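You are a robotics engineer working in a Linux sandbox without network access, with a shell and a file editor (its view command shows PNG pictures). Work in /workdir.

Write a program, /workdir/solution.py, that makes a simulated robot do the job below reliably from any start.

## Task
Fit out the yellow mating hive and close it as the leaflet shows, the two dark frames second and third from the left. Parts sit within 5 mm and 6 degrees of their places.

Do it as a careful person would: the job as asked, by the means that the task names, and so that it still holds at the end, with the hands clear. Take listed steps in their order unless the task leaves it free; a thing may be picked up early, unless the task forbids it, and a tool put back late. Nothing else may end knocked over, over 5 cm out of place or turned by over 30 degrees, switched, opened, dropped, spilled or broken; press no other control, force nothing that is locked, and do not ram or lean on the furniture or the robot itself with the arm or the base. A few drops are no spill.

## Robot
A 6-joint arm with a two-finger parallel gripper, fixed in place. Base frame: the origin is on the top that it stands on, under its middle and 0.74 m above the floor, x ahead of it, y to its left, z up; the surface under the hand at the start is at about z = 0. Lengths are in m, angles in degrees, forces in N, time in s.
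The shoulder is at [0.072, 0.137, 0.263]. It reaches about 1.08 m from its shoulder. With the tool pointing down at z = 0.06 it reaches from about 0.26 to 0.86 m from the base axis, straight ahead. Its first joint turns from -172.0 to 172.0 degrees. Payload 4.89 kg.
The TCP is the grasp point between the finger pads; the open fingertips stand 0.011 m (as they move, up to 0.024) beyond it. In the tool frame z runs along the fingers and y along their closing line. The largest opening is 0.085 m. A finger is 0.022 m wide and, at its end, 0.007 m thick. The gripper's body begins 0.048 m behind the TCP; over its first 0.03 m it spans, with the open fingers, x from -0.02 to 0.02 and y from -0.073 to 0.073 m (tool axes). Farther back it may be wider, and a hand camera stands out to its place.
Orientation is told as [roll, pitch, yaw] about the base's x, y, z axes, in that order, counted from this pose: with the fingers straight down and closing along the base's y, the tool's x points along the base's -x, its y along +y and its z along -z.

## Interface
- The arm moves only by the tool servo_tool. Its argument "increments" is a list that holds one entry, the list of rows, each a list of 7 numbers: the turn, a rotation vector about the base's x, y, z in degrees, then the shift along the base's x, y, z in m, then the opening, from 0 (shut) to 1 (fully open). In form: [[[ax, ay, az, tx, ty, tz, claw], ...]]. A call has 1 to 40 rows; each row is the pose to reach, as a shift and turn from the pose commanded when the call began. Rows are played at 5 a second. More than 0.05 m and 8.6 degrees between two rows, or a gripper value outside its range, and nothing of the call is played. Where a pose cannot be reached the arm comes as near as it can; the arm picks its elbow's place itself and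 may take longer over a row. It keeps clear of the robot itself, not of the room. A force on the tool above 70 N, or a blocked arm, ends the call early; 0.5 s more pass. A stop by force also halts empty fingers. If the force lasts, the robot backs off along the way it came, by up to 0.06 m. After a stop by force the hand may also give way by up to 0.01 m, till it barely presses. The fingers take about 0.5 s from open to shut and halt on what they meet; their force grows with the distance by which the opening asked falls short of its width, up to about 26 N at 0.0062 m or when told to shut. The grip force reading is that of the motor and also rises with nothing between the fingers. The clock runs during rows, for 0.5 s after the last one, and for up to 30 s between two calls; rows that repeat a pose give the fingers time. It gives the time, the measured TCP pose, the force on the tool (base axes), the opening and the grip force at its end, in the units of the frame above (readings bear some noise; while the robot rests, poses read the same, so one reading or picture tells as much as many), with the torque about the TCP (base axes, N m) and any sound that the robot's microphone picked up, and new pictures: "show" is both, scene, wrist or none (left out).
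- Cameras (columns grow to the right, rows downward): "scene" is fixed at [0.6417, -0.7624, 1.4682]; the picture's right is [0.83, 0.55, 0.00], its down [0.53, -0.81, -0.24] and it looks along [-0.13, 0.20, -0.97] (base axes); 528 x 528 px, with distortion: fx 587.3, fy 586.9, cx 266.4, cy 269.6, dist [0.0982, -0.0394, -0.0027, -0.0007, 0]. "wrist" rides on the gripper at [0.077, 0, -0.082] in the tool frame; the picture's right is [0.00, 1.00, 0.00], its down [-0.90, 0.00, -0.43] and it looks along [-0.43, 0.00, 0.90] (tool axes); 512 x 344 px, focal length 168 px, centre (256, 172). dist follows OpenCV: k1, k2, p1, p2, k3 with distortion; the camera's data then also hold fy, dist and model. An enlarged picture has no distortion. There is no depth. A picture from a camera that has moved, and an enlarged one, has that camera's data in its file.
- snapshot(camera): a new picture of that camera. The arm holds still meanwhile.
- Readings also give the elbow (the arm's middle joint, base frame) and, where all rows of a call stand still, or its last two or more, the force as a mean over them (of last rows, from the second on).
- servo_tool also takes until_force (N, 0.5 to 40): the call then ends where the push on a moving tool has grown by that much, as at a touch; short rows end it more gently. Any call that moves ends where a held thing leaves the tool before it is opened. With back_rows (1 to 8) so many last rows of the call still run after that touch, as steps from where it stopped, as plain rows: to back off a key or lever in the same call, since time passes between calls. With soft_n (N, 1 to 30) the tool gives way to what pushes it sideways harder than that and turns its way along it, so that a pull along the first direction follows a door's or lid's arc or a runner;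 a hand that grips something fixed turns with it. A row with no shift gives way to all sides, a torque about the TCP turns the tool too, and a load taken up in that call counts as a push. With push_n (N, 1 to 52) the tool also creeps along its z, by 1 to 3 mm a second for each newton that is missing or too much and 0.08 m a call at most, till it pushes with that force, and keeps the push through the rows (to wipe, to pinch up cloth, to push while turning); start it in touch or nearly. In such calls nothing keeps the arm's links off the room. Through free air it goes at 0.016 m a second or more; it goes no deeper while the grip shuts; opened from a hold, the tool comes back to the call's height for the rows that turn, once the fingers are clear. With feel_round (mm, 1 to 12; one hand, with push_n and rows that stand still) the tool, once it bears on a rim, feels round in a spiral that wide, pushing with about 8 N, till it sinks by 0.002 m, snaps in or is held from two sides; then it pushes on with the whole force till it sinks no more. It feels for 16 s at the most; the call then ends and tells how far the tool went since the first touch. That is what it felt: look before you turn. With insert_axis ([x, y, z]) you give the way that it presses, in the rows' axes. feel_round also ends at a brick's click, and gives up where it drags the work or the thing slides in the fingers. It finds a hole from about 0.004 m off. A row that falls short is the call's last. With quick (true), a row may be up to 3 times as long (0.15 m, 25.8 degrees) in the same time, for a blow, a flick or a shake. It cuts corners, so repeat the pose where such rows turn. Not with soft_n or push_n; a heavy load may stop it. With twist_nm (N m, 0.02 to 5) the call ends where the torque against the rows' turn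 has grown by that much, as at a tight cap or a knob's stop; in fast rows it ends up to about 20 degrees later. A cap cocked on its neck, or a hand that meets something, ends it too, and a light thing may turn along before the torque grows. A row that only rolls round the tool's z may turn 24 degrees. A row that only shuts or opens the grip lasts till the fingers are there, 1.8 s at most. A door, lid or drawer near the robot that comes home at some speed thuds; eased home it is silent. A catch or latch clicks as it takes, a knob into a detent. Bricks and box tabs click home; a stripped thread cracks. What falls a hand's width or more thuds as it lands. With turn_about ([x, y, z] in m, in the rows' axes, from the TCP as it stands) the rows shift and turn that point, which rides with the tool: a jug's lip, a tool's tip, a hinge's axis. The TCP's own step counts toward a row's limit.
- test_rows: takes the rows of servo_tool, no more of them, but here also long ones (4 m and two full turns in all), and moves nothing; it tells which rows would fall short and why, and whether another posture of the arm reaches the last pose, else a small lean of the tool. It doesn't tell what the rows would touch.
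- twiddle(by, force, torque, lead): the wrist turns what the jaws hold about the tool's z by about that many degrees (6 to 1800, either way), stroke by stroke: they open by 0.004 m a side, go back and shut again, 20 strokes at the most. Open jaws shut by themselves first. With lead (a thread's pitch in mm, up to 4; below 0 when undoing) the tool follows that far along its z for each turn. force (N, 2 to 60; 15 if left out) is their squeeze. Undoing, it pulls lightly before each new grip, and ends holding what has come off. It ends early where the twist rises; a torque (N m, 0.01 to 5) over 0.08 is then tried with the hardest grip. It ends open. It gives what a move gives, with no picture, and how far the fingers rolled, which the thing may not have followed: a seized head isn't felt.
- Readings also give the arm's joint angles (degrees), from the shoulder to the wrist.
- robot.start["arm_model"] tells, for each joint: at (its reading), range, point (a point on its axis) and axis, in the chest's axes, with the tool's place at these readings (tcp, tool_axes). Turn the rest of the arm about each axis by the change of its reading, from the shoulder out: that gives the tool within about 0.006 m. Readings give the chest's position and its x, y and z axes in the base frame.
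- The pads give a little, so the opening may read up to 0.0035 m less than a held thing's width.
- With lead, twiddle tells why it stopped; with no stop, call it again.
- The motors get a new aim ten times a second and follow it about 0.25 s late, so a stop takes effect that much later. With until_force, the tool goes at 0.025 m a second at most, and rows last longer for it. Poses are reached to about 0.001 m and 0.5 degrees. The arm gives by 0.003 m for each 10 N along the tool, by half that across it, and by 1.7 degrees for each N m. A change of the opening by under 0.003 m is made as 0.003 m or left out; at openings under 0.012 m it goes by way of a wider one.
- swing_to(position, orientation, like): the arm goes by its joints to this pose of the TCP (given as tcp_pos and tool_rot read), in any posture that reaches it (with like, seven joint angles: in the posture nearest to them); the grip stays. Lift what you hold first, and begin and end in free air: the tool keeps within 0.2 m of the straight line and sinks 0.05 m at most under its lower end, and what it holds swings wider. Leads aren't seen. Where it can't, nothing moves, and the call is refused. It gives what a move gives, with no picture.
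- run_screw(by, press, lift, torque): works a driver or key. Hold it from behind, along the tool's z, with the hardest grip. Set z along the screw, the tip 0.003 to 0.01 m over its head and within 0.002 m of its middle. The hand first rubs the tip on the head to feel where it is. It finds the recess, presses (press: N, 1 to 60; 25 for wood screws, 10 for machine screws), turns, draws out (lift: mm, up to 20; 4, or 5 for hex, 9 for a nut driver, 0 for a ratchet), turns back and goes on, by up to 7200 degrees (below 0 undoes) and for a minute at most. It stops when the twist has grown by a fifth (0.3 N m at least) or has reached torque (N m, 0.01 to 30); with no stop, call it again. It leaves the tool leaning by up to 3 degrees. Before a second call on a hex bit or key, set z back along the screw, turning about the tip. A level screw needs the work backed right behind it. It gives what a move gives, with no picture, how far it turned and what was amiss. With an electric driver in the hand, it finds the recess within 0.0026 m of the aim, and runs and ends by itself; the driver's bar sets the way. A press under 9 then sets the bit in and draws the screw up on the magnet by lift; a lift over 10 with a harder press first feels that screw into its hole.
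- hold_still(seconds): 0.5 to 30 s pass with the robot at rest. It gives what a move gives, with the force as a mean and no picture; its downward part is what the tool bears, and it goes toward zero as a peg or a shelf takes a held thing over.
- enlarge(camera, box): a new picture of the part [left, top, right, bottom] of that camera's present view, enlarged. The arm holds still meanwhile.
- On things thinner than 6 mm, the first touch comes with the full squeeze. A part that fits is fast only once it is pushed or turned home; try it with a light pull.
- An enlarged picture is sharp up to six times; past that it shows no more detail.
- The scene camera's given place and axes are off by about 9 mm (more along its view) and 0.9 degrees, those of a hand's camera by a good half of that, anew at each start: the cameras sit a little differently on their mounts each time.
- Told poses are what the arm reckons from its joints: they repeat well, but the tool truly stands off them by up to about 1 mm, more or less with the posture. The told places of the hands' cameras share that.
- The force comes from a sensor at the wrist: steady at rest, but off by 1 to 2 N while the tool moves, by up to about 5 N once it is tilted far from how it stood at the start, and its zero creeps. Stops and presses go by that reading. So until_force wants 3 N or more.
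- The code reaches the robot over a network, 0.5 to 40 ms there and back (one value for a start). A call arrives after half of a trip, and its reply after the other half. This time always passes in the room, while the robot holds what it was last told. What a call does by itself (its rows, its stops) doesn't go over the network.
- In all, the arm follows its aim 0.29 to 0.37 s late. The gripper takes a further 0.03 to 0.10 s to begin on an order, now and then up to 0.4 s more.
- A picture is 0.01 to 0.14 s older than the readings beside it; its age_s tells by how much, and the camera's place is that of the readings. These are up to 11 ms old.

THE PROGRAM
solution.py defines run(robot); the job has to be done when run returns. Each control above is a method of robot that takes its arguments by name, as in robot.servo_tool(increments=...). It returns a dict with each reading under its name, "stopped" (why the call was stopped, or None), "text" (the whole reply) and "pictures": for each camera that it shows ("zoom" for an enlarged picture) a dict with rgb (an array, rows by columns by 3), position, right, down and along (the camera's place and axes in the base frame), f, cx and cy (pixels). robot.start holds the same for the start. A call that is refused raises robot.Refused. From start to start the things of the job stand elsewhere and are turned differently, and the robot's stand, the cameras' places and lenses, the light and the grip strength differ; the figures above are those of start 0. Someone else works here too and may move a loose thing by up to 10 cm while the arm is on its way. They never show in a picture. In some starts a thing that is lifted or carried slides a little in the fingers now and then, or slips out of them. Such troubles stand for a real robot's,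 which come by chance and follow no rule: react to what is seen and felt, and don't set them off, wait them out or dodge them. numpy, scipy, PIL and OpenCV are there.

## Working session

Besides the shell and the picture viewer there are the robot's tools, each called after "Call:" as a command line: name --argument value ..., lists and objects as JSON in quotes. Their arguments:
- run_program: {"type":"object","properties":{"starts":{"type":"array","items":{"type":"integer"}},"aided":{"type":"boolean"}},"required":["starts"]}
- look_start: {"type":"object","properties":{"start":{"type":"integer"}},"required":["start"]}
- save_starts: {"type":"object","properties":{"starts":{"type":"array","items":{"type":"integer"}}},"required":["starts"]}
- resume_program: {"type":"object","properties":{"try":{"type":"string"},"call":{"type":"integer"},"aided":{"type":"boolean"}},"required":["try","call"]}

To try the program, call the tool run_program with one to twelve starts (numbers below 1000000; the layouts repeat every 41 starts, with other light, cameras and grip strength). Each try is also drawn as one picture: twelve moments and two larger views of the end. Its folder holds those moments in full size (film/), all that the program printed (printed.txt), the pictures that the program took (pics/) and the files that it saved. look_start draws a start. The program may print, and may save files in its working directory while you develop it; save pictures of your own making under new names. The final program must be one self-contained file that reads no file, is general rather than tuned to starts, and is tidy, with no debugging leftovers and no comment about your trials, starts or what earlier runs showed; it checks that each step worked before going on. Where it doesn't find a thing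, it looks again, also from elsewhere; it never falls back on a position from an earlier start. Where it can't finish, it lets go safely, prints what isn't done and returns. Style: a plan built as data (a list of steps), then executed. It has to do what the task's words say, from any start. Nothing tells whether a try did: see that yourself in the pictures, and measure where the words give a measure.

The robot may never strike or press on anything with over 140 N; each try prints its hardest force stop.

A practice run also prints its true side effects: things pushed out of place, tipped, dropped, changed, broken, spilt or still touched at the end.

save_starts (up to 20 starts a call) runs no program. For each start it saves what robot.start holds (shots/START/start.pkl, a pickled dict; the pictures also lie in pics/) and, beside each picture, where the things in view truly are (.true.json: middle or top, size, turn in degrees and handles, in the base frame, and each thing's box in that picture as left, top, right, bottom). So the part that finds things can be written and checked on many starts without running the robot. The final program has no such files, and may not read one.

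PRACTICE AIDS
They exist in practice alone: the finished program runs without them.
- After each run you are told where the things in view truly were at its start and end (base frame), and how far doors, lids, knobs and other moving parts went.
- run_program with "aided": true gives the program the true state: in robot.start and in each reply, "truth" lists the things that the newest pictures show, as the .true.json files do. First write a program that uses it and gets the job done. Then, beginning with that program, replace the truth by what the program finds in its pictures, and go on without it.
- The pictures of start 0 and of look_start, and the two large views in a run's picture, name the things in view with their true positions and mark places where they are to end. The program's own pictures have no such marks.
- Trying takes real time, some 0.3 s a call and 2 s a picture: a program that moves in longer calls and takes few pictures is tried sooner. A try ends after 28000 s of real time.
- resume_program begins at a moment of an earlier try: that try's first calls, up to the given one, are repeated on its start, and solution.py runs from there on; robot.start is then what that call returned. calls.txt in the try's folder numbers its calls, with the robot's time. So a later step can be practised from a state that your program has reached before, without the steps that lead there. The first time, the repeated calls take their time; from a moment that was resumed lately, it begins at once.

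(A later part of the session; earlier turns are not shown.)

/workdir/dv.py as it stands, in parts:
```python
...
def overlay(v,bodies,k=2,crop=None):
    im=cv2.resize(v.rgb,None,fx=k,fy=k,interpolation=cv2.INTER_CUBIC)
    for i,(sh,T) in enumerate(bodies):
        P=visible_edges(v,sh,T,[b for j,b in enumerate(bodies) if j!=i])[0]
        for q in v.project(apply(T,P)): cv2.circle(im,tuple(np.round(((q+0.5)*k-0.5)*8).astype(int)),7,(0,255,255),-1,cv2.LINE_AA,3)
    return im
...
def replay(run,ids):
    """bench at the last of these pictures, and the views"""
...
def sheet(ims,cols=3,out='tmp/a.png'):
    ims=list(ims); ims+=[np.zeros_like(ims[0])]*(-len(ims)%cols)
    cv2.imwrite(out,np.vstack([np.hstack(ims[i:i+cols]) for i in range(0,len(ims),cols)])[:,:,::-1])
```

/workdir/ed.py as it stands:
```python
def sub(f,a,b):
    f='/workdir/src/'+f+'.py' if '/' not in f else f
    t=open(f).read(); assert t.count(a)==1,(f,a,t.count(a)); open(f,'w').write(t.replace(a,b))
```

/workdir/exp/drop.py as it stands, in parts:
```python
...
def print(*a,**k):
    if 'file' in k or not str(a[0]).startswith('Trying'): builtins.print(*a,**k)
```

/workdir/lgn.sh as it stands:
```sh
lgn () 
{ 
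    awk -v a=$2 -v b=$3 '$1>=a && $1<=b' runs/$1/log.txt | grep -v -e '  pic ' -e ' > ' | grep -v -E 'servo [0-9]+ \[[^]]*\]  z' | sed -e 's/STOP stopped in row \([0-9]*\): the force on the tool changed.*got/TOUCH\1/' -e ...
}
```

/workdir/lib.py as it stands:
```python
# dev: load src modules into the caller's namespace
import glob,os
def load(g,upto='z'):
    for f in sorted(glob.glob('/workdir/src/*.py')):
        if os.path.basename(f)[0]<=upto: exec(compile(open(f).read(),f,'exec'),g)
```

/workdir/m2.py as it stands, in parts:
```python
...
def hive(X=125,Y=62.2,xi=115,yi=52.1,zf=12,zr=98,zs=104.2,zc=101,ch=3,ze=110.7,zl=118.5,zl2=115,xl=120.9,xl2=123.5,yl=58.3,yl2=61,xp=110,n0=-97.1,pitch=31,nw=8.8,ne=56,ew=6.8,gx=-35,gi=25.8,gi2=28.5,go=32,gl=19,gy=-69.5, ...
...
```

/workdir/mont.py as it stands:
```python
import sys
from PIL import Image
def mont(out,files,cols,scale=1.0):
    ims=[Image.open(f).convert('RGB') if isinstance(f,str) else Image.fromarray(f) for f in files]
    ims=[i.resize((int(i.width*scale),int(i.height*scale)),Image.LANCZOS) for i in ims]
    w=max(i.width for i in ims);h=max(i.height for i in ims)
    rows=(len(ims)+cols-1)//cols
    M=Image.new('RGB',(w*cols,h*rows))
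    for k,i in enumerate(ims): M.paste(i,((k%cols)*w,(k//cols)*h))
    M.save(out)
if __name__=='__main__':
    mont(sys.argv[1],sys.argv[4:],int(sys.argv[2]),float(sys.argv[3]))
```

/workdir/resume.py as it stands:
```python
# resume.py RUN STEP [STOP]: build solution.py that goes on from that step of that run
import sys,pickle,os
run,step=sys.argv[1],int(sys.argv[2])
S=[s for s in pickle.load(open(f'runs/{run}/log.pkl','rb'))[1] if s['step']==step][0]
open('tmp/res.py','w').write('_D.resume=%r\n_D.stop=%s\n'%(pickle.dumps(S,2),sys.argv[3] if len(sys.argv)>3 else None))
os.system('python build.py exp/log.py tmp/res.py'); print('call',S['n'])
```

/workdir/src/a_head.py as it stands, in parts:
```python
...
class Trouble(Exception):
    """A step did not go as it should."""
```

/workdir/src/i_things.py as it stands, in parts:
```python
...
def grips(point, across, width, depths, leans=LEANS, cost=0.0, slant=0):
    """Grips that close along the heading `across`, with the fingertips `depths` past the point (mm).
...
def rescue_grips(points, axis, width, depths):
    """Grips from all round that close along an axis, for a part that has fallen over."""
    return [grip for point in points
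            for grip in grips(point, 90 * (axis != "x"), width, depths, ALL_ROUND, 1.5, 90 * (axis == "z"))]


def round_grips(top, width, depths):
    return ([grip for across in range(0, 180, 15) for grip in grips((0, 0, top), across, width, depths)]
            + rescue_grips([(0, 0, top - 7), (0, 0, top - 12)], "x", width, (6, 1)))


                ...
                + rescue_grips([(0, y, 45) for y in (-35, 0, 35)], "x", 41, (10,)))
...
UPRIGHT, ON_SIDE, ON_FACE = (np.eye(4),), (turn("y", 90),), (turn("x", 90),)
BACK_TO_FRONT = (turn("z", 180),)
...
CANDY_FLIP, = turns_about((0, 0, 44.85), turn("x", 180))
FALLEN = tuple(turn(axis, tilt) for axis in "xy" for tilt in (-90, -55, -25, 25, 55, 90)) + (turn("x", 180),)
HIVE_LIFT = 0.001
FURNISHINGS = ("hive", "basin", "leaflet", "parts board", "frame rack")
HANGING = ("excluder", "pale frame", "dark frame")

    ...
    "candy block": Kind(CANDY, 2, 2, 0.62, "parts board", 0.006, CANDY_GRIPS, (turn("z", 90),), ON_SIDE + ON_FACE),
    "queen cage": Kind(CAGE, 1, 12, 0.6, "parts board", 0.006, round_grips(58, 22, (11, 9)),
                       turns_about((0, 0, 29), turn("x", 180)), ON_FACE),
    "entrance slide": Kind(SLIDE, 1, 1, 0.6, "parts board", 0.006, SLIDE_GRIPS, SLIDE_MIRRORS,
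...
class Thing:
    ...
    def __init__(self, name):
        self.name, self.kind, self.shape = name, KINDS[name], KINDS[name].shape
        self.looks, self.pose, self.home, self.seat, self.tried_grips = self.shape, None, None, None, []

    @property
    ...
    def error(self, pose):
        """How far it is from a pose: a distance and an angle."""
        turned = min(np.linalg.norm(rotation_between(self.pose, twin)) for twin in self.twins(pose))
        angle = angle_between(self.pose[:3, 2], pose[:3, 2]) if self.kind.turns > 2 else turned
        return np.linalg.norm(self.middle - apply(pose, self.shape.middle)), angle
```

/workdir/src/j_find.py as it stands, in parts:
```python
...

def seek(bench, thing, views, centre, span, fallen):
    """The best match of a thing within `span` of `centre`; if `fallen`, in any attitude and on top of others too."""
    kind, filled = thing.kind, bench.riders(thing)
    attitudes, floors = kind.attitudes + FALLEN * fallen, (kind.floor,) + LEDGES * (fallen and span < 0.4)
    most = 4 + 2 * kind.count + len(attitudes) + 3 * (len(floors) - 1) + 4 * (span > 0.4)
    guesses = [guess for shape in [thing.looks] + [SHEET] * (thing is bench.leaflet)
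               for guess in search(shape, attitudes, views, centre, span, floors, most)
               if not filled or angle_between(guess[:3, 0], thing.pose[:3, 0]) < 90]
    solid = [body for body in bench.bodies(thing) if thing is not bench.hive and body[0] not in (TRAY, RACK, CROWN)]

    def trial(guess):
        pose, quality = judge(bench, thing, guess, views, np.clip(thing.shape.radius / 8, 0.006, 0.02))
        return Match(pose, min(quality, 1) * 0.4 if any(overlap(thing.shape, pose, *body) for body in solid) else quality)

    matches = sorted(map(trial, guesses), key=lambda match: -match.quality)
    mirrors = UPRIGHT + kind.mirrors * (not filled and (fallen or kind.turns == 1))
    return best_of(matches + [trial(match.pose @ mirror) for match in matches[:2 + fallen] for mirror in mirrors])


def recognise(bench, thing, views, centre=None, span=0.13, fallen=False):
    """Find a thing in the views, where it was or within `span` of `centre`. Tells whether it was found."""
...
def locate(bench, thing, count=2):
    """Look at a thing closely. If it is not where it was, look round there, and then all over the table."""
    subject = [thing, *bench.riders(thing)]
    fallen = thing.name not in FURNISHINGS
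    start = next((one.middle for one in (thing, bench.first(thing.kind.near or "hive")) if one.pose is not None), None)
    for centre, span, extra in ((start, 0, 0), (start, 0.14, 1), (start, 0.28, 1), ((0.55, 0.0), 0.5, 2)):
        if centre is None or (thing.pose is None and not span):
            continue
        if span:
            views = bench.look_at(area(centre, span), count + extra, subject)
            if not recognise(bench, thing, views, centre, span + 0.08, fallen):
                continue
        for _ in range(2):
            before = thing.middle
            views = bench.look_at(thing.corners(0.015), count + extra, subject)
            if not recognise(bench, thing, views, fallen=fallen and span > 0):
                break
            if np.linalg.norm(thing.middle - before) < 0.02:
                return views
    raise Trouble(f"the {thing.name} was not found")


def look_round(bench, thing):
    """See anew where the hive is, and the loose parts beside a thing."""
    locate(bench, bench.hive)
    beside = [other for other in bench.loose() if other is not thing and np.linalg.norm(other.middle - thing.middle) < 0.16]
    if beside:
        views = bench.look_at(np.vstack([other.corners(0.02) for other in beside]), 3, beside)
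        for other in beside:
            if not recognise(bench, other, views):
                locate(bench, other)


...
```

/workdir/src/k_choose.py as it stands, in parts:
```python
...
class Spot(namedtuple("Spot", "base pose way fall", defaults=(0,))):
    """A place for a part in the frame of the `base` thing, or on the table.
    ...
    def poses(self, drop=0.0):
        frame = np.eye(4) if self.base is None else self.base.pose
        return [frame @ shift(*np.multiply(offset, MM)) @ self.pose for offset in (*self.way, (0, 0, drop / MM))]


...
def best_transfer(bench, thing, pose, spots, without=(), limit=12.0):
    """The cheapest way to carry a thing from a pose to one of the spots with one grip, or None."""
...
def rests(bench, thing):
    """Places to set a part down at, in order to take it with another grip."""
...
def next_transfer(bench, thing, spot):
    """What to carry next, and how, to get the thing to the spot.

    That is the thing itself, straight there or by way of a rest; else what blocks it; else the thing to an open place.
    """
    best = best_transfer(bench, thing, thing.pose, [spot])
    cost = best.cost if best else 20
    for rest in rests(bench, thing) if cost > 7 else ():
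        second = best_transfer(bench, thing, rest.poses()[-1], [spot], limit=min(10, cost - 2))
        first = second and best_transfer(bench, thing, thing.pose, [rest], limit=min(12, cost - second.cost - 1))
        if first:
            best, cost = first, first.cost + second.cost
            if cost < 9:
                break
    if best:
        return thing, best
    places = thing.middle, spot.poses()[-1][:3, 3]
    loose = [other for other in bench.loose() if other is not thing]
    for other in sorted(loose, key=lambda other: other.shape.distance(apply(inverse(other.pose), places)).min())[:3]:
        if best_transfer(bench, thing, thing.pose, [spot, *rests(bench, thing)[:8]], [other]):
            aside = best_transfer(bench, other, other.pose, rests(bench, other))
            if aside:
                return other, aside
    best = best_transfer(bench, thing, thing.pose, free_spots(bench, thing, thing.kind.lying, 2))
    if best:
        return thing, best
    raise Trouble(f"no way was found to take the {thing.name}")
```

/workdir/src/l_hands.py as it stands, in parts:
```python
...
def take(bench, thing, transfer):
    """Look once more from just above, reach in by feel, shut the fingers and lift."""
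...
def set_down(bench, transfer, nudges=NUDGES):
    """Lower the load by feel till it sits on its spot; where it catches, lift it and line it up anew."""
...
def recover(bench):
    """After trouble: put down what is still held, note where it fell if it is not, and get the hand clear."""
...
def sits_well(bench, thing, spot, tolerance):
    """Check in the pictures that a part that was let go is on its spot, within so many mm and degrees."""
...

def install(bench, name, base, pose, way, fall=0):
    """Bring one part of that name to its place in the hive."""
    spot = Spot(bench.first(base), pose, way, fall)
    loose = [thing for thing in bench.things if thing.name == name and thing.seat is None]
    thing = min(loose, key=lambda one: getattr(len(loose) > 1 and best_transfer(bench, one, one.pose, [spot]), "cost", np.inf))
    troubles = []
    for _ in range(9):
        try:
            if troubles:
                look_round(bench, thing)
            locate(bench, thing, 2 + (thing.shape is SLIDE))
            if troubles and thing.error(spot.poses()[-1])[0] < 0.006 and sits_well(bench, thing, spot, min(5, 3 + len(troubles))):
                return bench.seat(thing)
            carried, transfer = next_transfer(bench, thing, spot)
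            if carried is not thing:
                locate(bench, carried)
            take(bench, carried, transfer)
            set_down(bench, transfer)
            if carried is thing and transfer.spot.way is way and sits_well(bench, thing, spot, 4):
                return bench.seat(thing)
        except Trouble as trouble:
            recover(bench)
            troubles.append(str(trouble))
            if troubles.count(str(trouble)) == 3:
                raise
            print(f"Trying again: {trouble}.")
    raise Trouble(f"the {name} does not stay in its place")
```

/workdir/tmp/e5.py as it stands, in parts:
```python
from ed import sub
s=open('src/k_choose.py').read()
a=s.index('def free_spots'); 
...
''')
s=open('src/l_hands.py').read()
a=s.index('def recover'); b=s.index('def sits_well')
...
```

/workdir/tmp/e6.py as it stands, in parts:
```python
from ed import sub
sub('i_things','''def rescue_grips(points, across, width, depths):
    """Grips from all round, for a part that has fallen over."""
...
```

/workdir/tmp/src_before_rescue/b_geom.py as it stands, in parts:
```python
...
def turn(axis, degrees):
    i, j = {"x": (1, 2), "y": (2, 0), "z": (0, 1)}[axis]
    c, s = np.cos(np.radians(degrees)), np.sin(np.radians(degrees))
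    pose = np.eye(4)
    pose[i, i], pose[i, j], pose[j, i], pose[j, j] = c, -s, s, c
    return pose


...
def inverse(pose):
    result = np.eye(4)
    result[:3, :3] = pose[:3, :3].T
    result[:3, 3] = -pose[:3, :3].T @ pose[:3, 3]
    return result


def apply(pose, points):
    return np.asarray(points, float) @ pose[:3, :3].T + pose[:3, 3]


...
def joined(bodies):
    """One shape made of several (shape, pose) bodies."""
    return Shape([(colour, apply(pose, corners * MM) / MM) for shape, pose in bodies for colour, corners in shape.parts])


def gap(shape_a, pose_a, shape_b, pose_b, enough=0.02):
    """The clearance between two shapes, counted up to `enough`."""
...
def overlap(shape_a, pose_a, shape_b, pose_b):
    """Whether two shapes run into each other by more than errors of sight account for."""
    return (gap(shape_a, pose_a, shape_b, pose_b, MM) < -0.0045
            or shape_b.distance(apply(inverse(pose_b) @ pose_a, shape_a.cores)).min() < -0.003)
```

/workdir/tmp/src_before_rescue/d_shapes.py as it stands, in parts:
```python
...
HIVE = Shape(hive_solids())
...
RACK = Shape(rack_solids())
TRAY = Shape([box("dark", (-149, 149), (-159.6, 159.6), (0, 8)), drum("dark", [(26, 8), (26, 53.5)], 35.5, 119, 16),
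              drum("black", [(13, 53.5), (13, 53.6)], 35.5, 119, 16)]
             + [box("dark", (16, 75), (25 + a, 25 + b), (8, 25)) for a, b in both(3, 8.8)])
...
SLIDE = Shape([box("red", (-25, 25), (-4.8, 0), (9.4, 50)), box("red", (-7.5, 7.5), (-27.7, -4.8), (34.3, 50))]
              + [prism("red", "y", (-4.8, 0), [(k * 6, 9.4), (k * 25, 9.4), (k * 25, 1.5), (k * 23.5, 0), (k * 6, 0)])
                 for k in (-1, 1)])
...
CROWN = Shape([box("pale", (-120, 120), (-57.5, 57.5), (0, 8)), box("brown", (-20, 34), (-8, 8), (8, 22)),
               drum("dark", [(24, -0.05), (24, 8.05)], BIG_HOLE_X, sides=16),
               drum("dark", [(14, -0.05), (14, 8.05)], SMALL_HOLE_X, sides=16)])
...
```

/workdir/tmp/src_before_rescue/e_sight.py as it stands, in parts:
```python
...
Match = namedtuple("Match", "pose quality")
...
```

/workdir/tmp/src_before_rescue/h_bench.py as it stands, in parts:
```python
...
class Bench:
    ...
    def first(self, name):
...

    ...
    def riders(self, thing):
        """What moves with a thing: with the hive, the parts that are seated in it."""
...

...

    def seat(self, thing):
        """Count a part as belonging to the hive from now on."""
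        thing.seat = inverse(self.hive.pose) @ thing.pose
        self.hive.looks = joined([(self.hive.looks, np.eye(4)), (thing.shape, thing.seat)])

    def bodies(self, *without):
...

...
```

```bash
cd /workdir && . ./lgn.sh; lgn 022_start14 300 420 | grep -v "servo.*u8\|u12" | cut -c1-150 | head -48; echo; lgn 022_start16 355 385| grep -v "servo.*u8\|u12" | cut -c1-150
```

```text
 300 761 996 DROP excluder m from [421 -185 178]
 302 764 998 TROUBLE dropped on purpose
 306 772 1009 recognise hive [105, 106] True q [1.19] [564 18 61] err[-0.9 -0.9 1.5] dyaw 0.2 tilt 0.1/0.0 2s
 312 782 1021 recognise pale frame [107, 108, 109] True q [1.14 1.08] [361 -196 61] err[-1.1 -1.9 1.2] dyaw -0.5 tilt 0.0/0.0 1s
 312 782 1021 recognise pale frame [107, 108, 109] True q [1.24 1.04] [428 -132 60] err[-0.0 0.5 -0.4] dyaw -0.2 tilt 1.9/0.0 0s
 312 782 1021 recognise dark frame [107, 108, 109] True q [1.41 1.29] [395 -164 59] err[-0.4 -0.9 -0.7] dyaw -0.6 tilt 0.0/0.0 0s
 312 782 1022 recognise dark frame [107, 108, 109] True q [1.12 1.13] [297 -257 59] err[-0.3 -1.2 -0.8] dyaw -0.3 tilt 0.0/0.0 0s
 316 790 1030 recognise excluder [110, 111] False q [0.00 0.37 0.27 0.16] [421 -184 57] err[-146.7 20.6 48.2] dyaw 6.4 tilt 4.9/93.0 2s
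 322 800 1069 recognise excluder [112, 113, 114] True q [0.00 1.20 1.04 0.88] [568 -204 10] err[0.2 0.6 0.7] dyaw -18.4 tilt 98.2/93.0 27s
 329 831 1095 recognise excluder [115, 116, 117] True q [1.14 0.87 0.72 0.59] [567 -205 9] err[-1.0 -0.5 -0.4] dyaw -5.7 tilt 93.5/93.0 1s
 329 831 1114 transfer excluder to None REST cost 4.8 lean 3,64 width 12.0 open 26.0 rise 110 drop 0 grip [-21.8 -63.0 88.0] 19s
 331 845 1124 recognise excluder [118] True q [1.23] [567 -206 8] err[-1.3 -1.4 -0.6] dyaw -5.6 tilt 93.5/93.0 0s
 332 849 1127 servo 17 [-3 -3 -66] u4.0 z 26.0 F [0.7 0.2 1.2] w 26.0 g 0 
 336 862 1144 load excluder [119] q [0.62 0.37] moved [0.1 -0.8 -1.7] [0.1 0.0 0.1] err[-0.1 -0.9 -0.9] dyaw 0.9 tilt 26.0/26.0
 337 866 1147 servo 14 [10 10 -24] u4.0 z 95.9 F [-3.2 -0.7 -1.4] w 12.0 g 28 
 338 868 1150 servo 9 [1 -0 -10] u4.0 z 88.0 F [-3.3 -0.6 -1.7] w 12.0 g 29 TOUCH9
 345 883 1164 recognise hive [120, 121] True q [1.21] [564 18 60] err[-0.7 -0.9 1.4] dyaw 0.2 tilt 0.0/0.0 1s
 351 895 1175 recognise roof [122, 123, 124] True q [1.09 0.83] [457 -363 38] err[-1.1 -0.9 -1.3] dyaw -0.2 tilt 3.8/4.0 1s
 355 902 1184 recognise excluder [125, 126] True q [0.62 0.37 0.34 0.32] [355 -463 49] err[15.5 12.5 16.0] dyaw -3.2 tilt 23.8/52.0 3s
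 355 902 1186 transfer excluder to hive final cost 3.3 lean 25,12 width 12.0 open 36.0 rise 110 drop 2 grip [-0.0 -22.1 107.5] 2s
 358 911 1193 recognise excluder [127] False q [0.39 0.29 0.28 0.25] [355 -463 49] err[15.5 12.5 16.0] dyaw -3.2 tilt 23.8/52.0 1s
 358 911 1193 TROUBLE the excluder is not where it was
 363 921 1204 recognise hive [128, 129] True q [1.27] [564 18 60] err[-0.7 -0.9 1.4] dyaw 0.2 tilt 0.0/0.0 2s
 369 932 1214 recognise roof [130, 131, 132] True q [1.05 0.78] [457 -363 37] err[-0.9 -0.7 -2.0] dyaw -0.2 tilt 3.9/4.0 1s
 373 939 1222 recognise excluder [133, 134] True q [0.60 0.40 0.37 0.29] [355 -463 54] err[15.2 11.8 21.1] dyaw -2.5 tilt 25.0/52.0 2s
 373 939 1225 transfer excluder to hive final cost 4.3 lean 31,22 width 12.0 open 36.0 rise 110 drop 4 grip [-0.0 -19.8 106.8] 2s
 376 948 1232 recognise excluder [135] False q [0.34 0.29 0.26 0.26] [355 -463 54] err[15.2 11.8 21.1] dyaw -2.5 tilt 25.0/52.0 1s
 376 948 1232 TROUBLE the excluder is not where it was
 380 958 1241 recognise hive [136, 137] True q [1.26] [564 18 60] err[-0.7 -1.1 1.4] dyaw 0.2 tilt 0.0/0.0 1s
 386 970 1251 recognise roof [138, 139, 140] True q [1.04 0.75] [457 -363 37] err[-1.0 -1.0 -1.7] dyaw -0.2 tilt 3.9/4.0 1s
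 390 977 1259 recognise excluder [141, 142] False q [0.33 0.41 0.32 0.27] [355 -463 54] err[15.2 11.8 21.1] dyaw -2.5 tilt 25.0/52.0 2s
 396 989 1311 recognise excluder [143, 144, 145] True q [0.45 1.37 1.37 1.36] [340 -476 32] err[0.3 -0.8 -0.8] dyaw 0.1 tilt 51.3/52.0 42s
 402 1019 1333 recognise excluder [146, 147, 148] True q [1.42 0.64 0.39 0.35] [340 -476 33] err[0.3 -0.9 -0.4] dyaw 0.0 tilt 52.0/52.0 1s
 402 1019 1358 transfer excluder to None REST cost 5.2 lean 38,64 width 12.0 open 26.0 rise 110 drop 0 grip [24.8 -63.0 88.0] 25s
 405 1042 1373 recognise excluder [149] True q [1.49] [341 -475 33] err[0.7 -0.3 -0.1] dyaw 0.2 tilt 52.0/52.0 0s
 406 1046 1376 servo 17 [27 31 -51] u4.0 z 81.3 F [-1.7 -0.7 -0.9] w 26.0 g 0 
 411 1064 1397 load excluder [150] q [0.66 0.62] moved [-0.3 -0.9 0.8] [0.0 -0.0 -0.0] err[-0.7 -1.2 0.3] dyaw 0.7 tilt 25.8/26.0
 412 1067 1401 servo 13 [-8 -7 -24] u4.0 z 104.5 F [1.7 1.6 -0.5] w 12.0 g 29 
 413 1069 1403 servo 9 [-1 -0 -10] u4.0 z 98.3 F [1.5 1.3 0.1] w 12.0 g 29 TOUCH8
 419 1082 1415 recognise hive [151, 152] True q [1.20] [564 18 60] err[-0.9 -0.8 1.3] dyaw 0.2 tilt 0.0/0.0 1s

 355 924 1621 DROP dark frame m from [421 -63 182]
 357 927 1623 TROUBLE dropped on purpose
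 361 933 1630 recognise hive [140, 141] True q [1.28] [530 99 61] err[-0.3 -0.3 1.9] dyaw -0.4 tilt 0.1/0.0 1s
 367 947 1642 recognise excluder [142, 143, 144] False q [0.04 0.04 0.03 0.02] [447 -17 46] err[0.4 0.6 -0.0] dyaw -0.4 tilt 11.4/12.0 1s
 371 954 1649 recognise excluder [145, 146] False q [0.09 0.03 0.03 0.02] [447 -17 46] err[0.4 0.6 -0.0] dyaw -0.4 tilt 11.4/12.0 1s
 377 965 1686 recognise excluder [147, 148, 149] True q [0.10 0.64 0.53 0.44] [224 20 149] err[-223.5 38.4 103.3] dyaw 48.3 tilt 32.4/12.0 27s
 383 992 1724 recognise excluder [150, 151, 152] True q [0.01 0.83 0.75 0.69] [120 76 120] err[-327.2 94.0 73.8] dyaw -72.8 tilt 96.0/12.0 18s
```

```bash
cd /workdir && python - <<'EOF'
from dv import *
ims=[]
for run,i in (('022_start16',83),('022_start16',84),('022_start19',31),('022_start19',32),('022_start16',118),('022_start13',474)):
    b,V=replay(run,[i]); v=V[0]; im=cv2.resize(overlay(v,b.bodies(),2),(512,344),interpolation=cv2.INTER_AREA); cv2.putText(im,'%s %d'%(run,i),(4,16),0,0.55,(255,0,255),2); ims.append(im)
sheet(ims)
EOF
```

```text
(no output)
```

View /workdir/tmp/a.png

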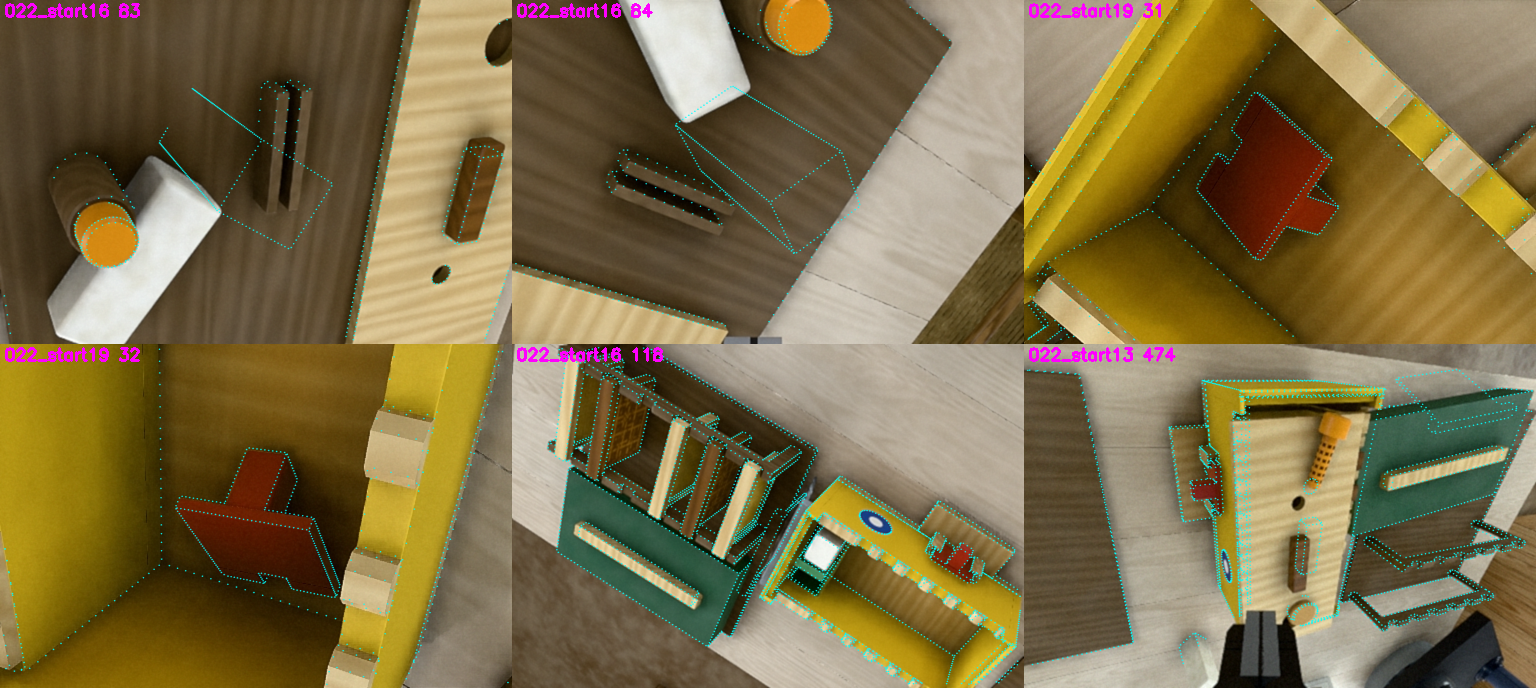

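```bash
cd /workdir && cat > tmp/e7.py <<'EOF'
from ed import sub
sub('i_things','''CANDY_GRIPS = (grips((0, 0, 89.7), 0, 28.4, (9, 7)) + rescue_grips([(0, 0, 72), (0, 0, 45)], "x", 28.4, (6, 0))
               + rescue_grips([(0, 0, 72), (0, 0, 45)], "y", 33.4, (6, 0)))
''','''CANDY_GRIPS = grips((0, 0, 89.7), 0, 28.4, (9, 7)) + [
    grip for axis, width in (("x", 28.4), ("y", 33.4))
    for grip in rescue_grips([(0, 0, z) for z in (80, 68, 45, 22, 10)], axis, width, (5, 0))]
CAGE_GRIPS = round_grips(58, 22, (11, 9)) + rescue_grips([(0, 0, 10), (0, 0, 26)], "x", 12, (4,))
''')
sub('i_things','0.006, round_grips(58, 22, (11, 9)),\n                       turns_about','0.006, CAGE_GRIPS,\n                       turns_about')
sub('i_things','''FALLEN = tuple(turn(axis, tilt) for axis in "xy" for tilt in (-90, -55, -25, 25, 55, 90)) + (turn("x", 180),)
''','')
sub('i_things','''        self.looks, self.pose, self.home, self.seat, self.tried_grips = self.shape, None, None, None, []
''','''        self.looks, self.pose, self.home, self.seat, self.spot, self.tried_grips = self.shape, None, None, None, None, []
''')
sub('j_find','''def seek(bench, thing, views, centre, span, fallen):''','''def fallen_attitudes(kind):
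    tilts = (25, 55, 90) + (-25, -55, -90) * (kind.turns == 1)
    return tuple(turn(axis, tilt) for axis in ("x" if kind.turns > 2 else "xy") for tilt in tilts) + (turn("x", 180),)


def plausible(bench, thing, pose):
    """Whether a thing in this pose keeps out of the others, and rests on something."""
    if thing is bench.hive:
        return True
    bodies, lowest = bench.bodies(thing), apply(pose, thing.shape.corners)[:, 2].min()
    if any(overlap(thing.shape, pose, *body) for body in bodies if body[0] not in (TRAY, RACK, CROWN)):
        return False
    return -0.012 < lowest < thing.kind.floor + 0.015 or any(gap(thing.shape, pose, *body) < 0.007 for body in bodies)


def seek(bench, thing, views, centre, span, fallen):''')
sub('j_find','kind.attitudes + FALLEN * fallen,','kind.attitudes + fallen_attitudes(kind) * fallen,')
sub('j_find','''    solid = [body for body in bench.bodies(thing) if thing is not bench.hive and body[0] not in (TRAY, RACK, CROWN)]
''','')
sub('j_find','return Match(pose, min(quality, 1) * 0.4 if any(overlap(thing.shape, pose, *body) for body in solid) else quality)','return Match(pose, quality if plausible(bench, thing, pose) else min(quality, 1) * 0.4)')
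sub('j_find','fallen=fallen and span > 0):','fallen=fallen and bool(span or thing.tried_grips)):')
sub('j_find','''    """See anew where the hive is, and the loose parts beside a thing."""
    locate(bench, bench.hive)
    beside''','''    """See anew where the loose parts beside a thing are."""
    beside''')
sub('j_find','''            if not recognise(bench, other, views):
                locate(bench, other)
''','''            recognise(bench, other, views, fallen=True)
''')
sub('h_bench','''    def seat(self, thing):
        """Count a part as belonging to the hive from now on."""
        thing.seat = inverse(self.hive.pose) @ thing.pose
        self.hive.looks = joined([(self.hive.looks, np.eye(4)), (thing.shape, thing.seat)])
''','''    def seat(self, thing, spot):
        """Count a part as sitting on that spot of the hive from now on; with no spot, as loose again."""
        thing.spot, thing.seat = spot, spot and inverse(self.hive.pose) @ thing.pose
        self.hive.looks = joined([(HIVE, np.eye(4))] + [(rider.shape, rider.seat) for rider in self.riders(self.hive)])
''')
sub('k_choose','''    for other in sorted(loose, key=lambda other: other.shape.distance(apply(inverse(other.pose), places)).min())[:3]:
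        if best_transfer(bench, thing, thing.pose, [spot, *rests(bench, thing)[:8]], [other]):
''','''    nearest = sorted(loose, key=lambda other: other.shape.distance(apply(inverse(other.pose), places)).min())[:3]
    for count, other in enumerate(nearest, 1):
        if best_transfer(bench, thing, thing.pose, [spot, *rests(bench, thing)[:8]], nearest[:count]):
''')
s=open('src/l_hands.py').read()
a=s.index('def install')
s=s[:a]+'''def mend(bench):
    """Look the hive over, and put back the parts that have been knocked out of their places."""
    views = locate(bench, bench.hive, 3)
    for thing in bench.riders(bench.hive):
        if thing.name not in TAKERS or not recognise(bench, thing, views, span=0.04):
            continue
        distance, angle = thing.error(thing.spot.poses()[-1])
        if distance < 0.005 and angle < 5:
            bench.seat(thing, thing.spot)
            continue
        print(f"The {thing.name} has been knocked out of its place.")
        knocked = [(one, one.spot) for one in [thing] + [one for one in bench.riders(bench.hive) if one.spot.base is thing]]
        for one, _ in knocked:
            bench.seat(one, None)
        for one, spot in knocked:
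            bring(bench, one, spot)
        return


def bring(bench, thing, spot):
    """Bring a part to its spot in the hive, trying again after trouble."""
    troubles = []
    for _ in range(9):
        try:
            if troubles:
                look_round(bench, thing)
            locate(bench, thing, 2 + (thing.shape is SLIDE))
            if troubles:
                mend(bench)
            if thing.error(spot.poses()[-1])[0] < 0.006 and sits_well(bench, thing, spot, min(5, 3 + len(troubles))):
                return bench.seat(thing, spot)
            carried, transfer = next_transfer(bench, thing, spot)
            if carried is not thing:
                locate(bench, carried)
            take(bench, carried, transfer)
            set_down(bench, transfer)
            if carried is thing and transfer.spot.way is spot.way and sits_well(bench, thing, spot, 4):
                return bench.seat(thing, spot)
        except Trouble as trouble:
            recover(bench)
            troubles.append(str(trouble))
            if troubles.count(str(trouble)) == 3:
                raise
            print(f"Trying again: {trouble}.")
    raise Trouble(f"the {thing.name} does not stay in its place")


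def install(bench, name, base, pose, way, fall=0):
    """Bring the handiest part of that name to its place."""
    spot = Spot(bench.first(base), pose, way, fall)
    loose = [thing for thing in bench.loose() if thing.name == name]
    costs = [getattr(len(loose) > 1 and best_transfer(bench, one, one.pose, [spot]), "cost", np.inf) for one in loose]
    bring(bench, loose[np.argmin(costs)], spot)
'''
open('src/l_hands.py','w').write(s)
sub('i_things','''HANGING = (''','''TAKERS = ("feeder", "crown board")
HANGING = (''')
EOF
PYTHONPATH=. python tmp/e7.py; grep -n "seat" mock*.py dv.py exp/log.py resume.py | cut -c1-160
```

```text
mock2.py:10:                t=[t for t in b.things if t.name==st[2] and t.seat is None][0]; t.pose=TR[t]=b.first(st[3]).pose@st[4]; b.seat(t)
mock2.py:11:            t=[t for t in b.things if t.name==name and t.seat is None][0]
mock2.py:21:                if o.name==name and o is not t and o.seat is None: o.seat=np.eye(4)
mock2_lib.py:10:                t=[t for t in b.things if t.name==st[2] and t.seat is None][0]; t.pose=TR[t]=b.first(st[3]).pose@st[4]; b.seat(t)
mock2_lib.py:11:            t=[t for t in b.things if t.name==name and t.seat is None][0]
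mock2_lib.py:21:                if o.name==name and o is not t and o.seat is None: o.seat=np.eye(4)
dv.py:67:        t=[t for t in b.things if t.name==n and not hasattr(t,'_set')][0]; t._set=1; t.pose,t.seat=p,s
dv.py:68:    b.hive.looks=joined([(HIVE,np.eye(4))]+[(t.shape,t.seat) for t in b.things if t.seat is not None])
exp/log.py:52:    return dict(n=_D.n,things=[(t.name,t.pose,t.seat) for t in b.things],corr=b.camera.correction.copy(),gains=_D.gains,home=b.leaflet_home,openin
exp/log.py:83:        for t,(n,p,s) in zip(b.things,S['things']): t.pose,t.seat=p,s
exp/log.py:84:        b.hive.looks=joined([(HIVE,np.eye(4))]+[(t.shape,t.seat) for t in b.things if t.seat is not None])
```

```bash
cd /workdir && ls && wc -l src/*.py && cat src/a_head.py src/b_geom.py src/c_colours.py
```

```text
build.py
dev.py
dv.py
ed.py
ev.sh
exp
lg.sh
lgn.sh
lib.py
m1.py
m10.py
m2.py
m3.py
m4.py
m5.py
m6.py
m7.py
m8.py
m9.py
mfit.py
mk.sh
mock.py
mock2.py
mock2_lib.py
mont.py
pics
resume.py
runs
shots
solution.py
src
start0
t1.py
t10.py
t11.py
t12.py
t13.py
t14.py
t15.py
t16.py
t17.py
t18.py
t19.py
t2.py
t20.py
t21.py
t22.py
t23.py
t24.py
t25.py
t26.py
t27.py
t28.py
t29.py
t3.py
t30.py
t31.py
t32.py
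t33.py
t34.py
t35.py
t36.py
t37.py
t38.py
t4.py
t5.py
t6.py
t7.py
t8.py
t9.py
tmp
v1.py
v2.py
v3.py
v4.py
v5.py
v6.py
v7.py
vw.py
   26 src/a_head.py
  162 src/b_geom.py
   55 src/c_colours.py
  119 src/d_shapes.py
  168 src/e_sight.py
   89 src/f_search.py
  214 src/g_arm.py
  111 src/h_bench.py
  124 src/i_things.py
  215 src/j_find.py
  208 src/k_choose.py
  241 src/l_hands.py
  103 src/m_leaflet.py
   51 src/z_main.py
 1886 total
"""Fit out the mating hive and close it, in the order of the leaflet.

Every part is found with the wrist camera, by matching a solid model to the colours and edges
in the pictures. Grasps are chosen with a model of the arm and hand, and parts are set down by
feel. PLAN, at the end of the file, lists the steps. Lengths are in m and angles in degrees,
but the solid models are written in mm.
"""
import contextlib
import copy
import itertools
from collections import namedtuple
from functools import cached_property, lru_cache

import cv2
import numpy as np
from scipy.linalg import block_diag
from scipy.ndimage import distance_transform_edt, maximum_filter, minimum_filter
from scipy.spatial import ConvexHull, Delaunay
from scipy.spatial.transform import Rotation, Slerp

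MM = 0.001
UP = np.array([0.0, 0.0, 1.0])


class Trouble(Exception):
    """A step did not go as it should."""
# ---------------------------------------------------------------- poses and solids

def shift(x=0.0, y=0.0, z=0.0):
    pose = np.eye(4)
    pose[:3, 3] = x, y, z
    return pose


def turn(axis, degrees):
    i, j = {"x": (1, 2), "y": (2, 0), "z": (0, 1)}[axis]
    c, s = np.cos(np.radians(degrees)), np.sin(np.radians(degrees))
    pose = np.eye(4)
    pose[i, i], pose[i, j], pose[j, i], pose[j, j] = c, -s, s, c
    return pose


def twist(step):
    """The pose made of a shift (the first three numbers) and a rotation vector in radians."""
    pose = shift(*step[:3])
    pose[:3, :3] = Rotation.from_rotvec(step[3:]).as_matrix()
    return pose


def inverse(pose):
    result = np.eye(4)
    result[:3, :3] = pose[:3, :3].T
    result[:3, 3] = -pose[:3, :3].T @ pose[:3, 3]
    return result


def apply(pose, points):
    return np.asarray(points, float) @ pose[:3, :3].T + pose[:3, 3]


def unit(vectors):
    return vectors / np.maximum(np.linalg.norm(vectors, axis=-1, keepdims=True), 1e-12)


def heading(vector):
    return np.degrees(np.arctan2(vector[1], vector[0]))


def angle_between(a, b):
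    return np.degrees(np.arccos(np.clip(unit(np.asarray(a, float)) @ unit(np.asarray(b, float)), -1, 1)))


def rotation_between(a, b):
    """The rotation vector, in degrees about the base's axes, that turns pose a into pose b."""
    return Rotation.from_matrix(b[:3, :3] @ a[:3, :3].T).as_rotvec(degrees=True)


def box(colour, xs, ys, zs):
    return colour, np.array(list(itertools.product(xs, ys, zs)), float)


def prism(colour, axis, span, outline):
    """A convex outline in the two other axes, drawn out along the given one."""
    return colour, np.array([np.insert(np.array(corner, float), "xyz".index(axis), end)
                             for end in span for corner in outline])


def drum(colour, rings, x=0.0, y=0.0, sides=24):
    """A round solid through (diameter, height) rings."""
    angles = np.arange(sides) * 2 * np.pi / sides
    return colour, np.array([(x + d / 2 * np.cos(a), y + d / 2 * np.sin(a), z) for d, z in rings for a in angles])


def both(low, high):
    """A span and its mirror image."""
    return (low, high), (-high, -low)


class Shape:
    """A union of coloured convex solids."""

    def __init__(self, solids):
        planes, colours, edges, self.first = [], [], [], []
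        self.parts, self.solids = solids, [corners * MM for _, corners in solids]
        for (colour, _), corners in zip(solids, self.solids):
            faces = ConvexHull(corners).equations
            faces = faces[np.unique(np.round(faces * [1e3, 1e3, 1e3, 1e5]) + 0.0, axis=0, return_index=True)[1]]
            touches = (np.abs(corners @ faces[:, :3].T + faces[:, 3]) < 1e-6).astype(int)
            edges += [(corners[i], corners[j]) for i, j in np.argwhere(np.triu(touches @ touches.T >= 2, 1))]
            self.first.append(len(colours))
            planes.append(faces)
            colours += [list(COLOURS).index(colour)] * len(faces)
        self.planes, self.colours, self.edges = np.vstack(planes), np.array(colours), np.array(edges)
        self.owners = np.searchsorted(self.first, np.arange(len(colours)), side="right") - 1
        self.corners = np.vstack(self.solids)
        self.low, self.high = self.corners.min(0), self.corners.max(0)
        self.middle = (self.low + self.high) / 2
        self.radius = np.linalg.norm(self.corners - self.middle, axis=1).max()
        self.wire = np.unique(self.along_edges(0.005, ends=True)[0].round(5), axis=0)
        self.cores = np.array([corners.mean(0) for corners in self.solids])

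    def along_edges(self, spacing, ends=False):
        """Points along all edges, with the edges' directions."""
        start, run = self.edges[:, 0], self.edges[:, 1] - self.edges[:, 0]
        counts = np.maximum(1, np.round(np.linalg.norm(run, axis=1) / spacing)).astype(int)
        edge = np.repeat(np.arange(len(run)), counts + ends)
        rank = np.arange(len(edge)) - np.searchsorted(edge, edge)
        share = (rank + (0 if ends else 0.5)) / counts[edge]
        return start[edge] + run[edge] * share[:, None], unit(run[edge])

    def cast(self, origins, rays):
        """How far each ray goes till it meets the shape, and the face that it meets."""
        slope = rays @ self.planes[:, :3].T
        slope[np.abs(slope) < 1e-9] = 1e-9
        reach = -(origins @ self.planes[:, :3].T + self.planes[:, 3]) / slope
        entries = np.where(slope < 0, reach, -np.inf)
        enter = np.maximum.reduceat(entries, self.first, axis=1)
        leave = np.minimum.reduceat(np.where(slope > 0, reach, np.inf), self.first, axis=1)
        enter[(enter > leave) | (enter <= 0)] = np.inf
        return enter.min(1), np.where(self.owners == enter.argmin(1)[:, None], entries, -np.inf).argmax(1)

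    def outline(self, origin, spacing):
        """The edges that show from `origin`: points, the way across, and the colour on each side (-1 beyond)."""
        points, directions = self.along_edges(spacing)
        ranges = np.linalg.norm(points - origin, axis=1)
        across = unit(np.cross(points - origin, directions))
        shows, adjoins, faces = True, False, []
        for side in (-8e-5, 8e-5):
            reach, face = self.cast(origin, unit(points + side * across - origin))
            in_plane = np.abs((points * self.planes[face, :3]).sum(1) + self.planes[face, 3]) < 2e-5
            here = in_plane & (np.abs(reach - ranges) < 0.002)
            shows, adjoins = shows & (here | (reach > ranges)), adjoins | here
            faces.append(np.where(np.isfinite(reach), face, -1))
        faces = np.column_stack(faces)
        colours = np.where(faces < 0, -1, self.colours[faces])
        smooth = (colours[:, 0] == colours[:, 1]) & (self.planes[faces, :3].prod(1).sum(1) > 0.88)
        keep = shows & adjoins & ~smooth
        return points[keep], across[keep], colours[keep]

    def distance(self, points):
        """A lower bound on each point's distance from the shape, negative inside it."""
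        heights = points @ self.planes[:, :3].T + self.planes[:, 3]
        return np.maximum.reduceat(heights, self.first, axis=1).min(1)


def joined(bodies):
    """One shape made of several (shape, pose) bodies."""
    return Shape([(colour, apply(pose, corners * MM) / MM) for shape, pose in bodies for colour, corners in shape.parts])


def gap(shape_a, pose_a, shape_b, pose_b, enough=0.02):
    """The clearance between two shapes, counted up to `enough`."""
    least = enough
    relative = inverse(pose_b) @ pose_a
    corners = apply(relative, shape_a.corners)
    if (corners.min(0) > shape_b.high + enough).any() or (corners.max(0) < shape_b.low - enough).any():
        return least
    for points, shape in ((apply(relative, shape_a.wire), shape_b), (apply(inverse(relative), shape_b.wire), shape_a)):
        near = ((points > shape.low - enough) & (points < shape.high + enough)).all(1)
        if near.any():
            least = min(least, shape.distance(points[near]).min())
    return least


def overlap(shape_a, pose_a, shape_b, pose_b):
    """Whether two shapes run into each other by more than errors of sight account for."""
    return (gap(shape_a, pose_a, shape_b, pose_b, MM) < -0.0045
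            or shape_b.distance(apply(inverse(pose_b) @ pose_a, shape_a.cores)).min() < -0.003)


# ---------------------------------------------------------------- colours

# Each colour: how much it scatters, and its RGB values from shade to full light.
COLOURS = {
    "table": (1.0, [(82, 70, 52), (222, 205, 181)]),
    "white": (1.0, [(71, 70, 60), (252, 250, 236), (255, 255, 255)]),
    "black": (1.2, [(0, 0, 0), (45, 48, 48)]),
    "dark": (1.0, [(26, 16, 2), (50, 35, 12), (84, 65, 37), (110, 90, 62)]),
    "brown": (1.2, [(58, 35, 3), (95, 60, 18), (145, 100, 50)]),
    "comb": (1.0, [(31, 16, 0), (73, 51, 13)]),
    "pale": (1.3, [(62, 45, 6), (108, 80, 24), (143, 112, 52), (170, 145, 97), (250, 220, 158)]),
    "cork": (1.2, [(127, 95, 43), (153, 120, 68), (180, 140, 81), (203, 157, 90)]),
    "wax": (1.6, [(71, 55, 3), (132, 105, 17), (173, 143, 50)]),
    "yellow": (1.5, [(82, 58, 1), (140, 108, 6), (190, 152, 20), (230, 192, 48)]),
    "orange": (1.8, [(48, 22, 0), (135, 86, 9), (209, 133, 19), (250, 170, 35)]),
    "red": (3.5, [(80, 14, 2), (148, 39, 21), (173, 54, 40), (186, 91, 86)]),
    "green": (1.5, [(0, 10, 0), (0, 27, 4), (28, 69, 27), (74, 132, 86)]),
    "pine": (1.3, [(12, 30, 5), (33, 64, 38), (53, 90, 66), (102, 127, 112)]),
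    "blue": (1.3, [(28, 33, 30), (70, 76, 76), (146, 161, 168), (181, 197, 203)]),
    "cloth": (3.0, [(20, 59, 83), (62, 110, 143), (96, 152, 194)]),
}
TABLE_TINT = np.array([167, 155, 136])
COLOUR_AXES = np.array([[0, 1, 0], [0, 1, -1], [1, -1, 0]]) / np.array([[14.0], [6.0], [4.0]])


def likeness(rgb):
    """How like each of the colours each RGB value is, from 0 to 1."""
    seen = (rgb @ COLOUR_AXES.T).astype(np.float32)
    result = np.zeros((len(seen), len(COLOURS)), np.float32)
    for number, (scatter, shades) in enumerate(COLOURS.values()):
        shades = (shades @ COLOUR_AXES.T).astype(np.float32)
        for start, run in zip(shades, np.diff(shades, axis=0)):
            miss = seen - start - np.clip((seen - start) @ run / (run @ run), 0, 1)[:, None] * run
            result[:, number] = np.maximum(result[:, number], (1 + (miss ** 2).sum(1) / (3 * scatter ** 2)) ** -2.5)
    return result


def white_balance(rgb):
    """The gains that give the commonest light tint in a sample of pixels the colour of the table."""
    light = rgb[(rgb[:, 1] > 115) & (rgb.max(1) < 250) & (rgb.min(1) > 60)]
    wanted = np.log(TABLE_TINT / light)
    wanted -= wanted[:, [1]]
    trials = np.array([(r, 0, b) for r, b in itertools.product(np.arange(-0.12, 0.12, 0.006), repeat=2)])
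    votes = [np.exp(-((wanted - trial) ** 2).sum(1) / 0.02 ** 2).sum() + 1 for trial in trials]
    return np.exp(trials[np.argmax(votes * np.exp(-(trials ** 2).sum(1) / 0.14 ** 2))])


def make_palette(gains):
    """For 64 levels of red, green and blue: the chance that a pixel shows each of the colours."""
    levels = np.arange(64) * 4 + 1.5
    like = likeness(np.stack(np.meshgrid(levels, levels, levels, indexing="ij"), -1).reshape(-1, 3) * gains)
    second, best = np.sort(like, axis=1)[:, -2:, None].transpose(1, 0, 2)
    return like / (like + 0.5 * np.where(like == best, second, best) + 0.02)
```

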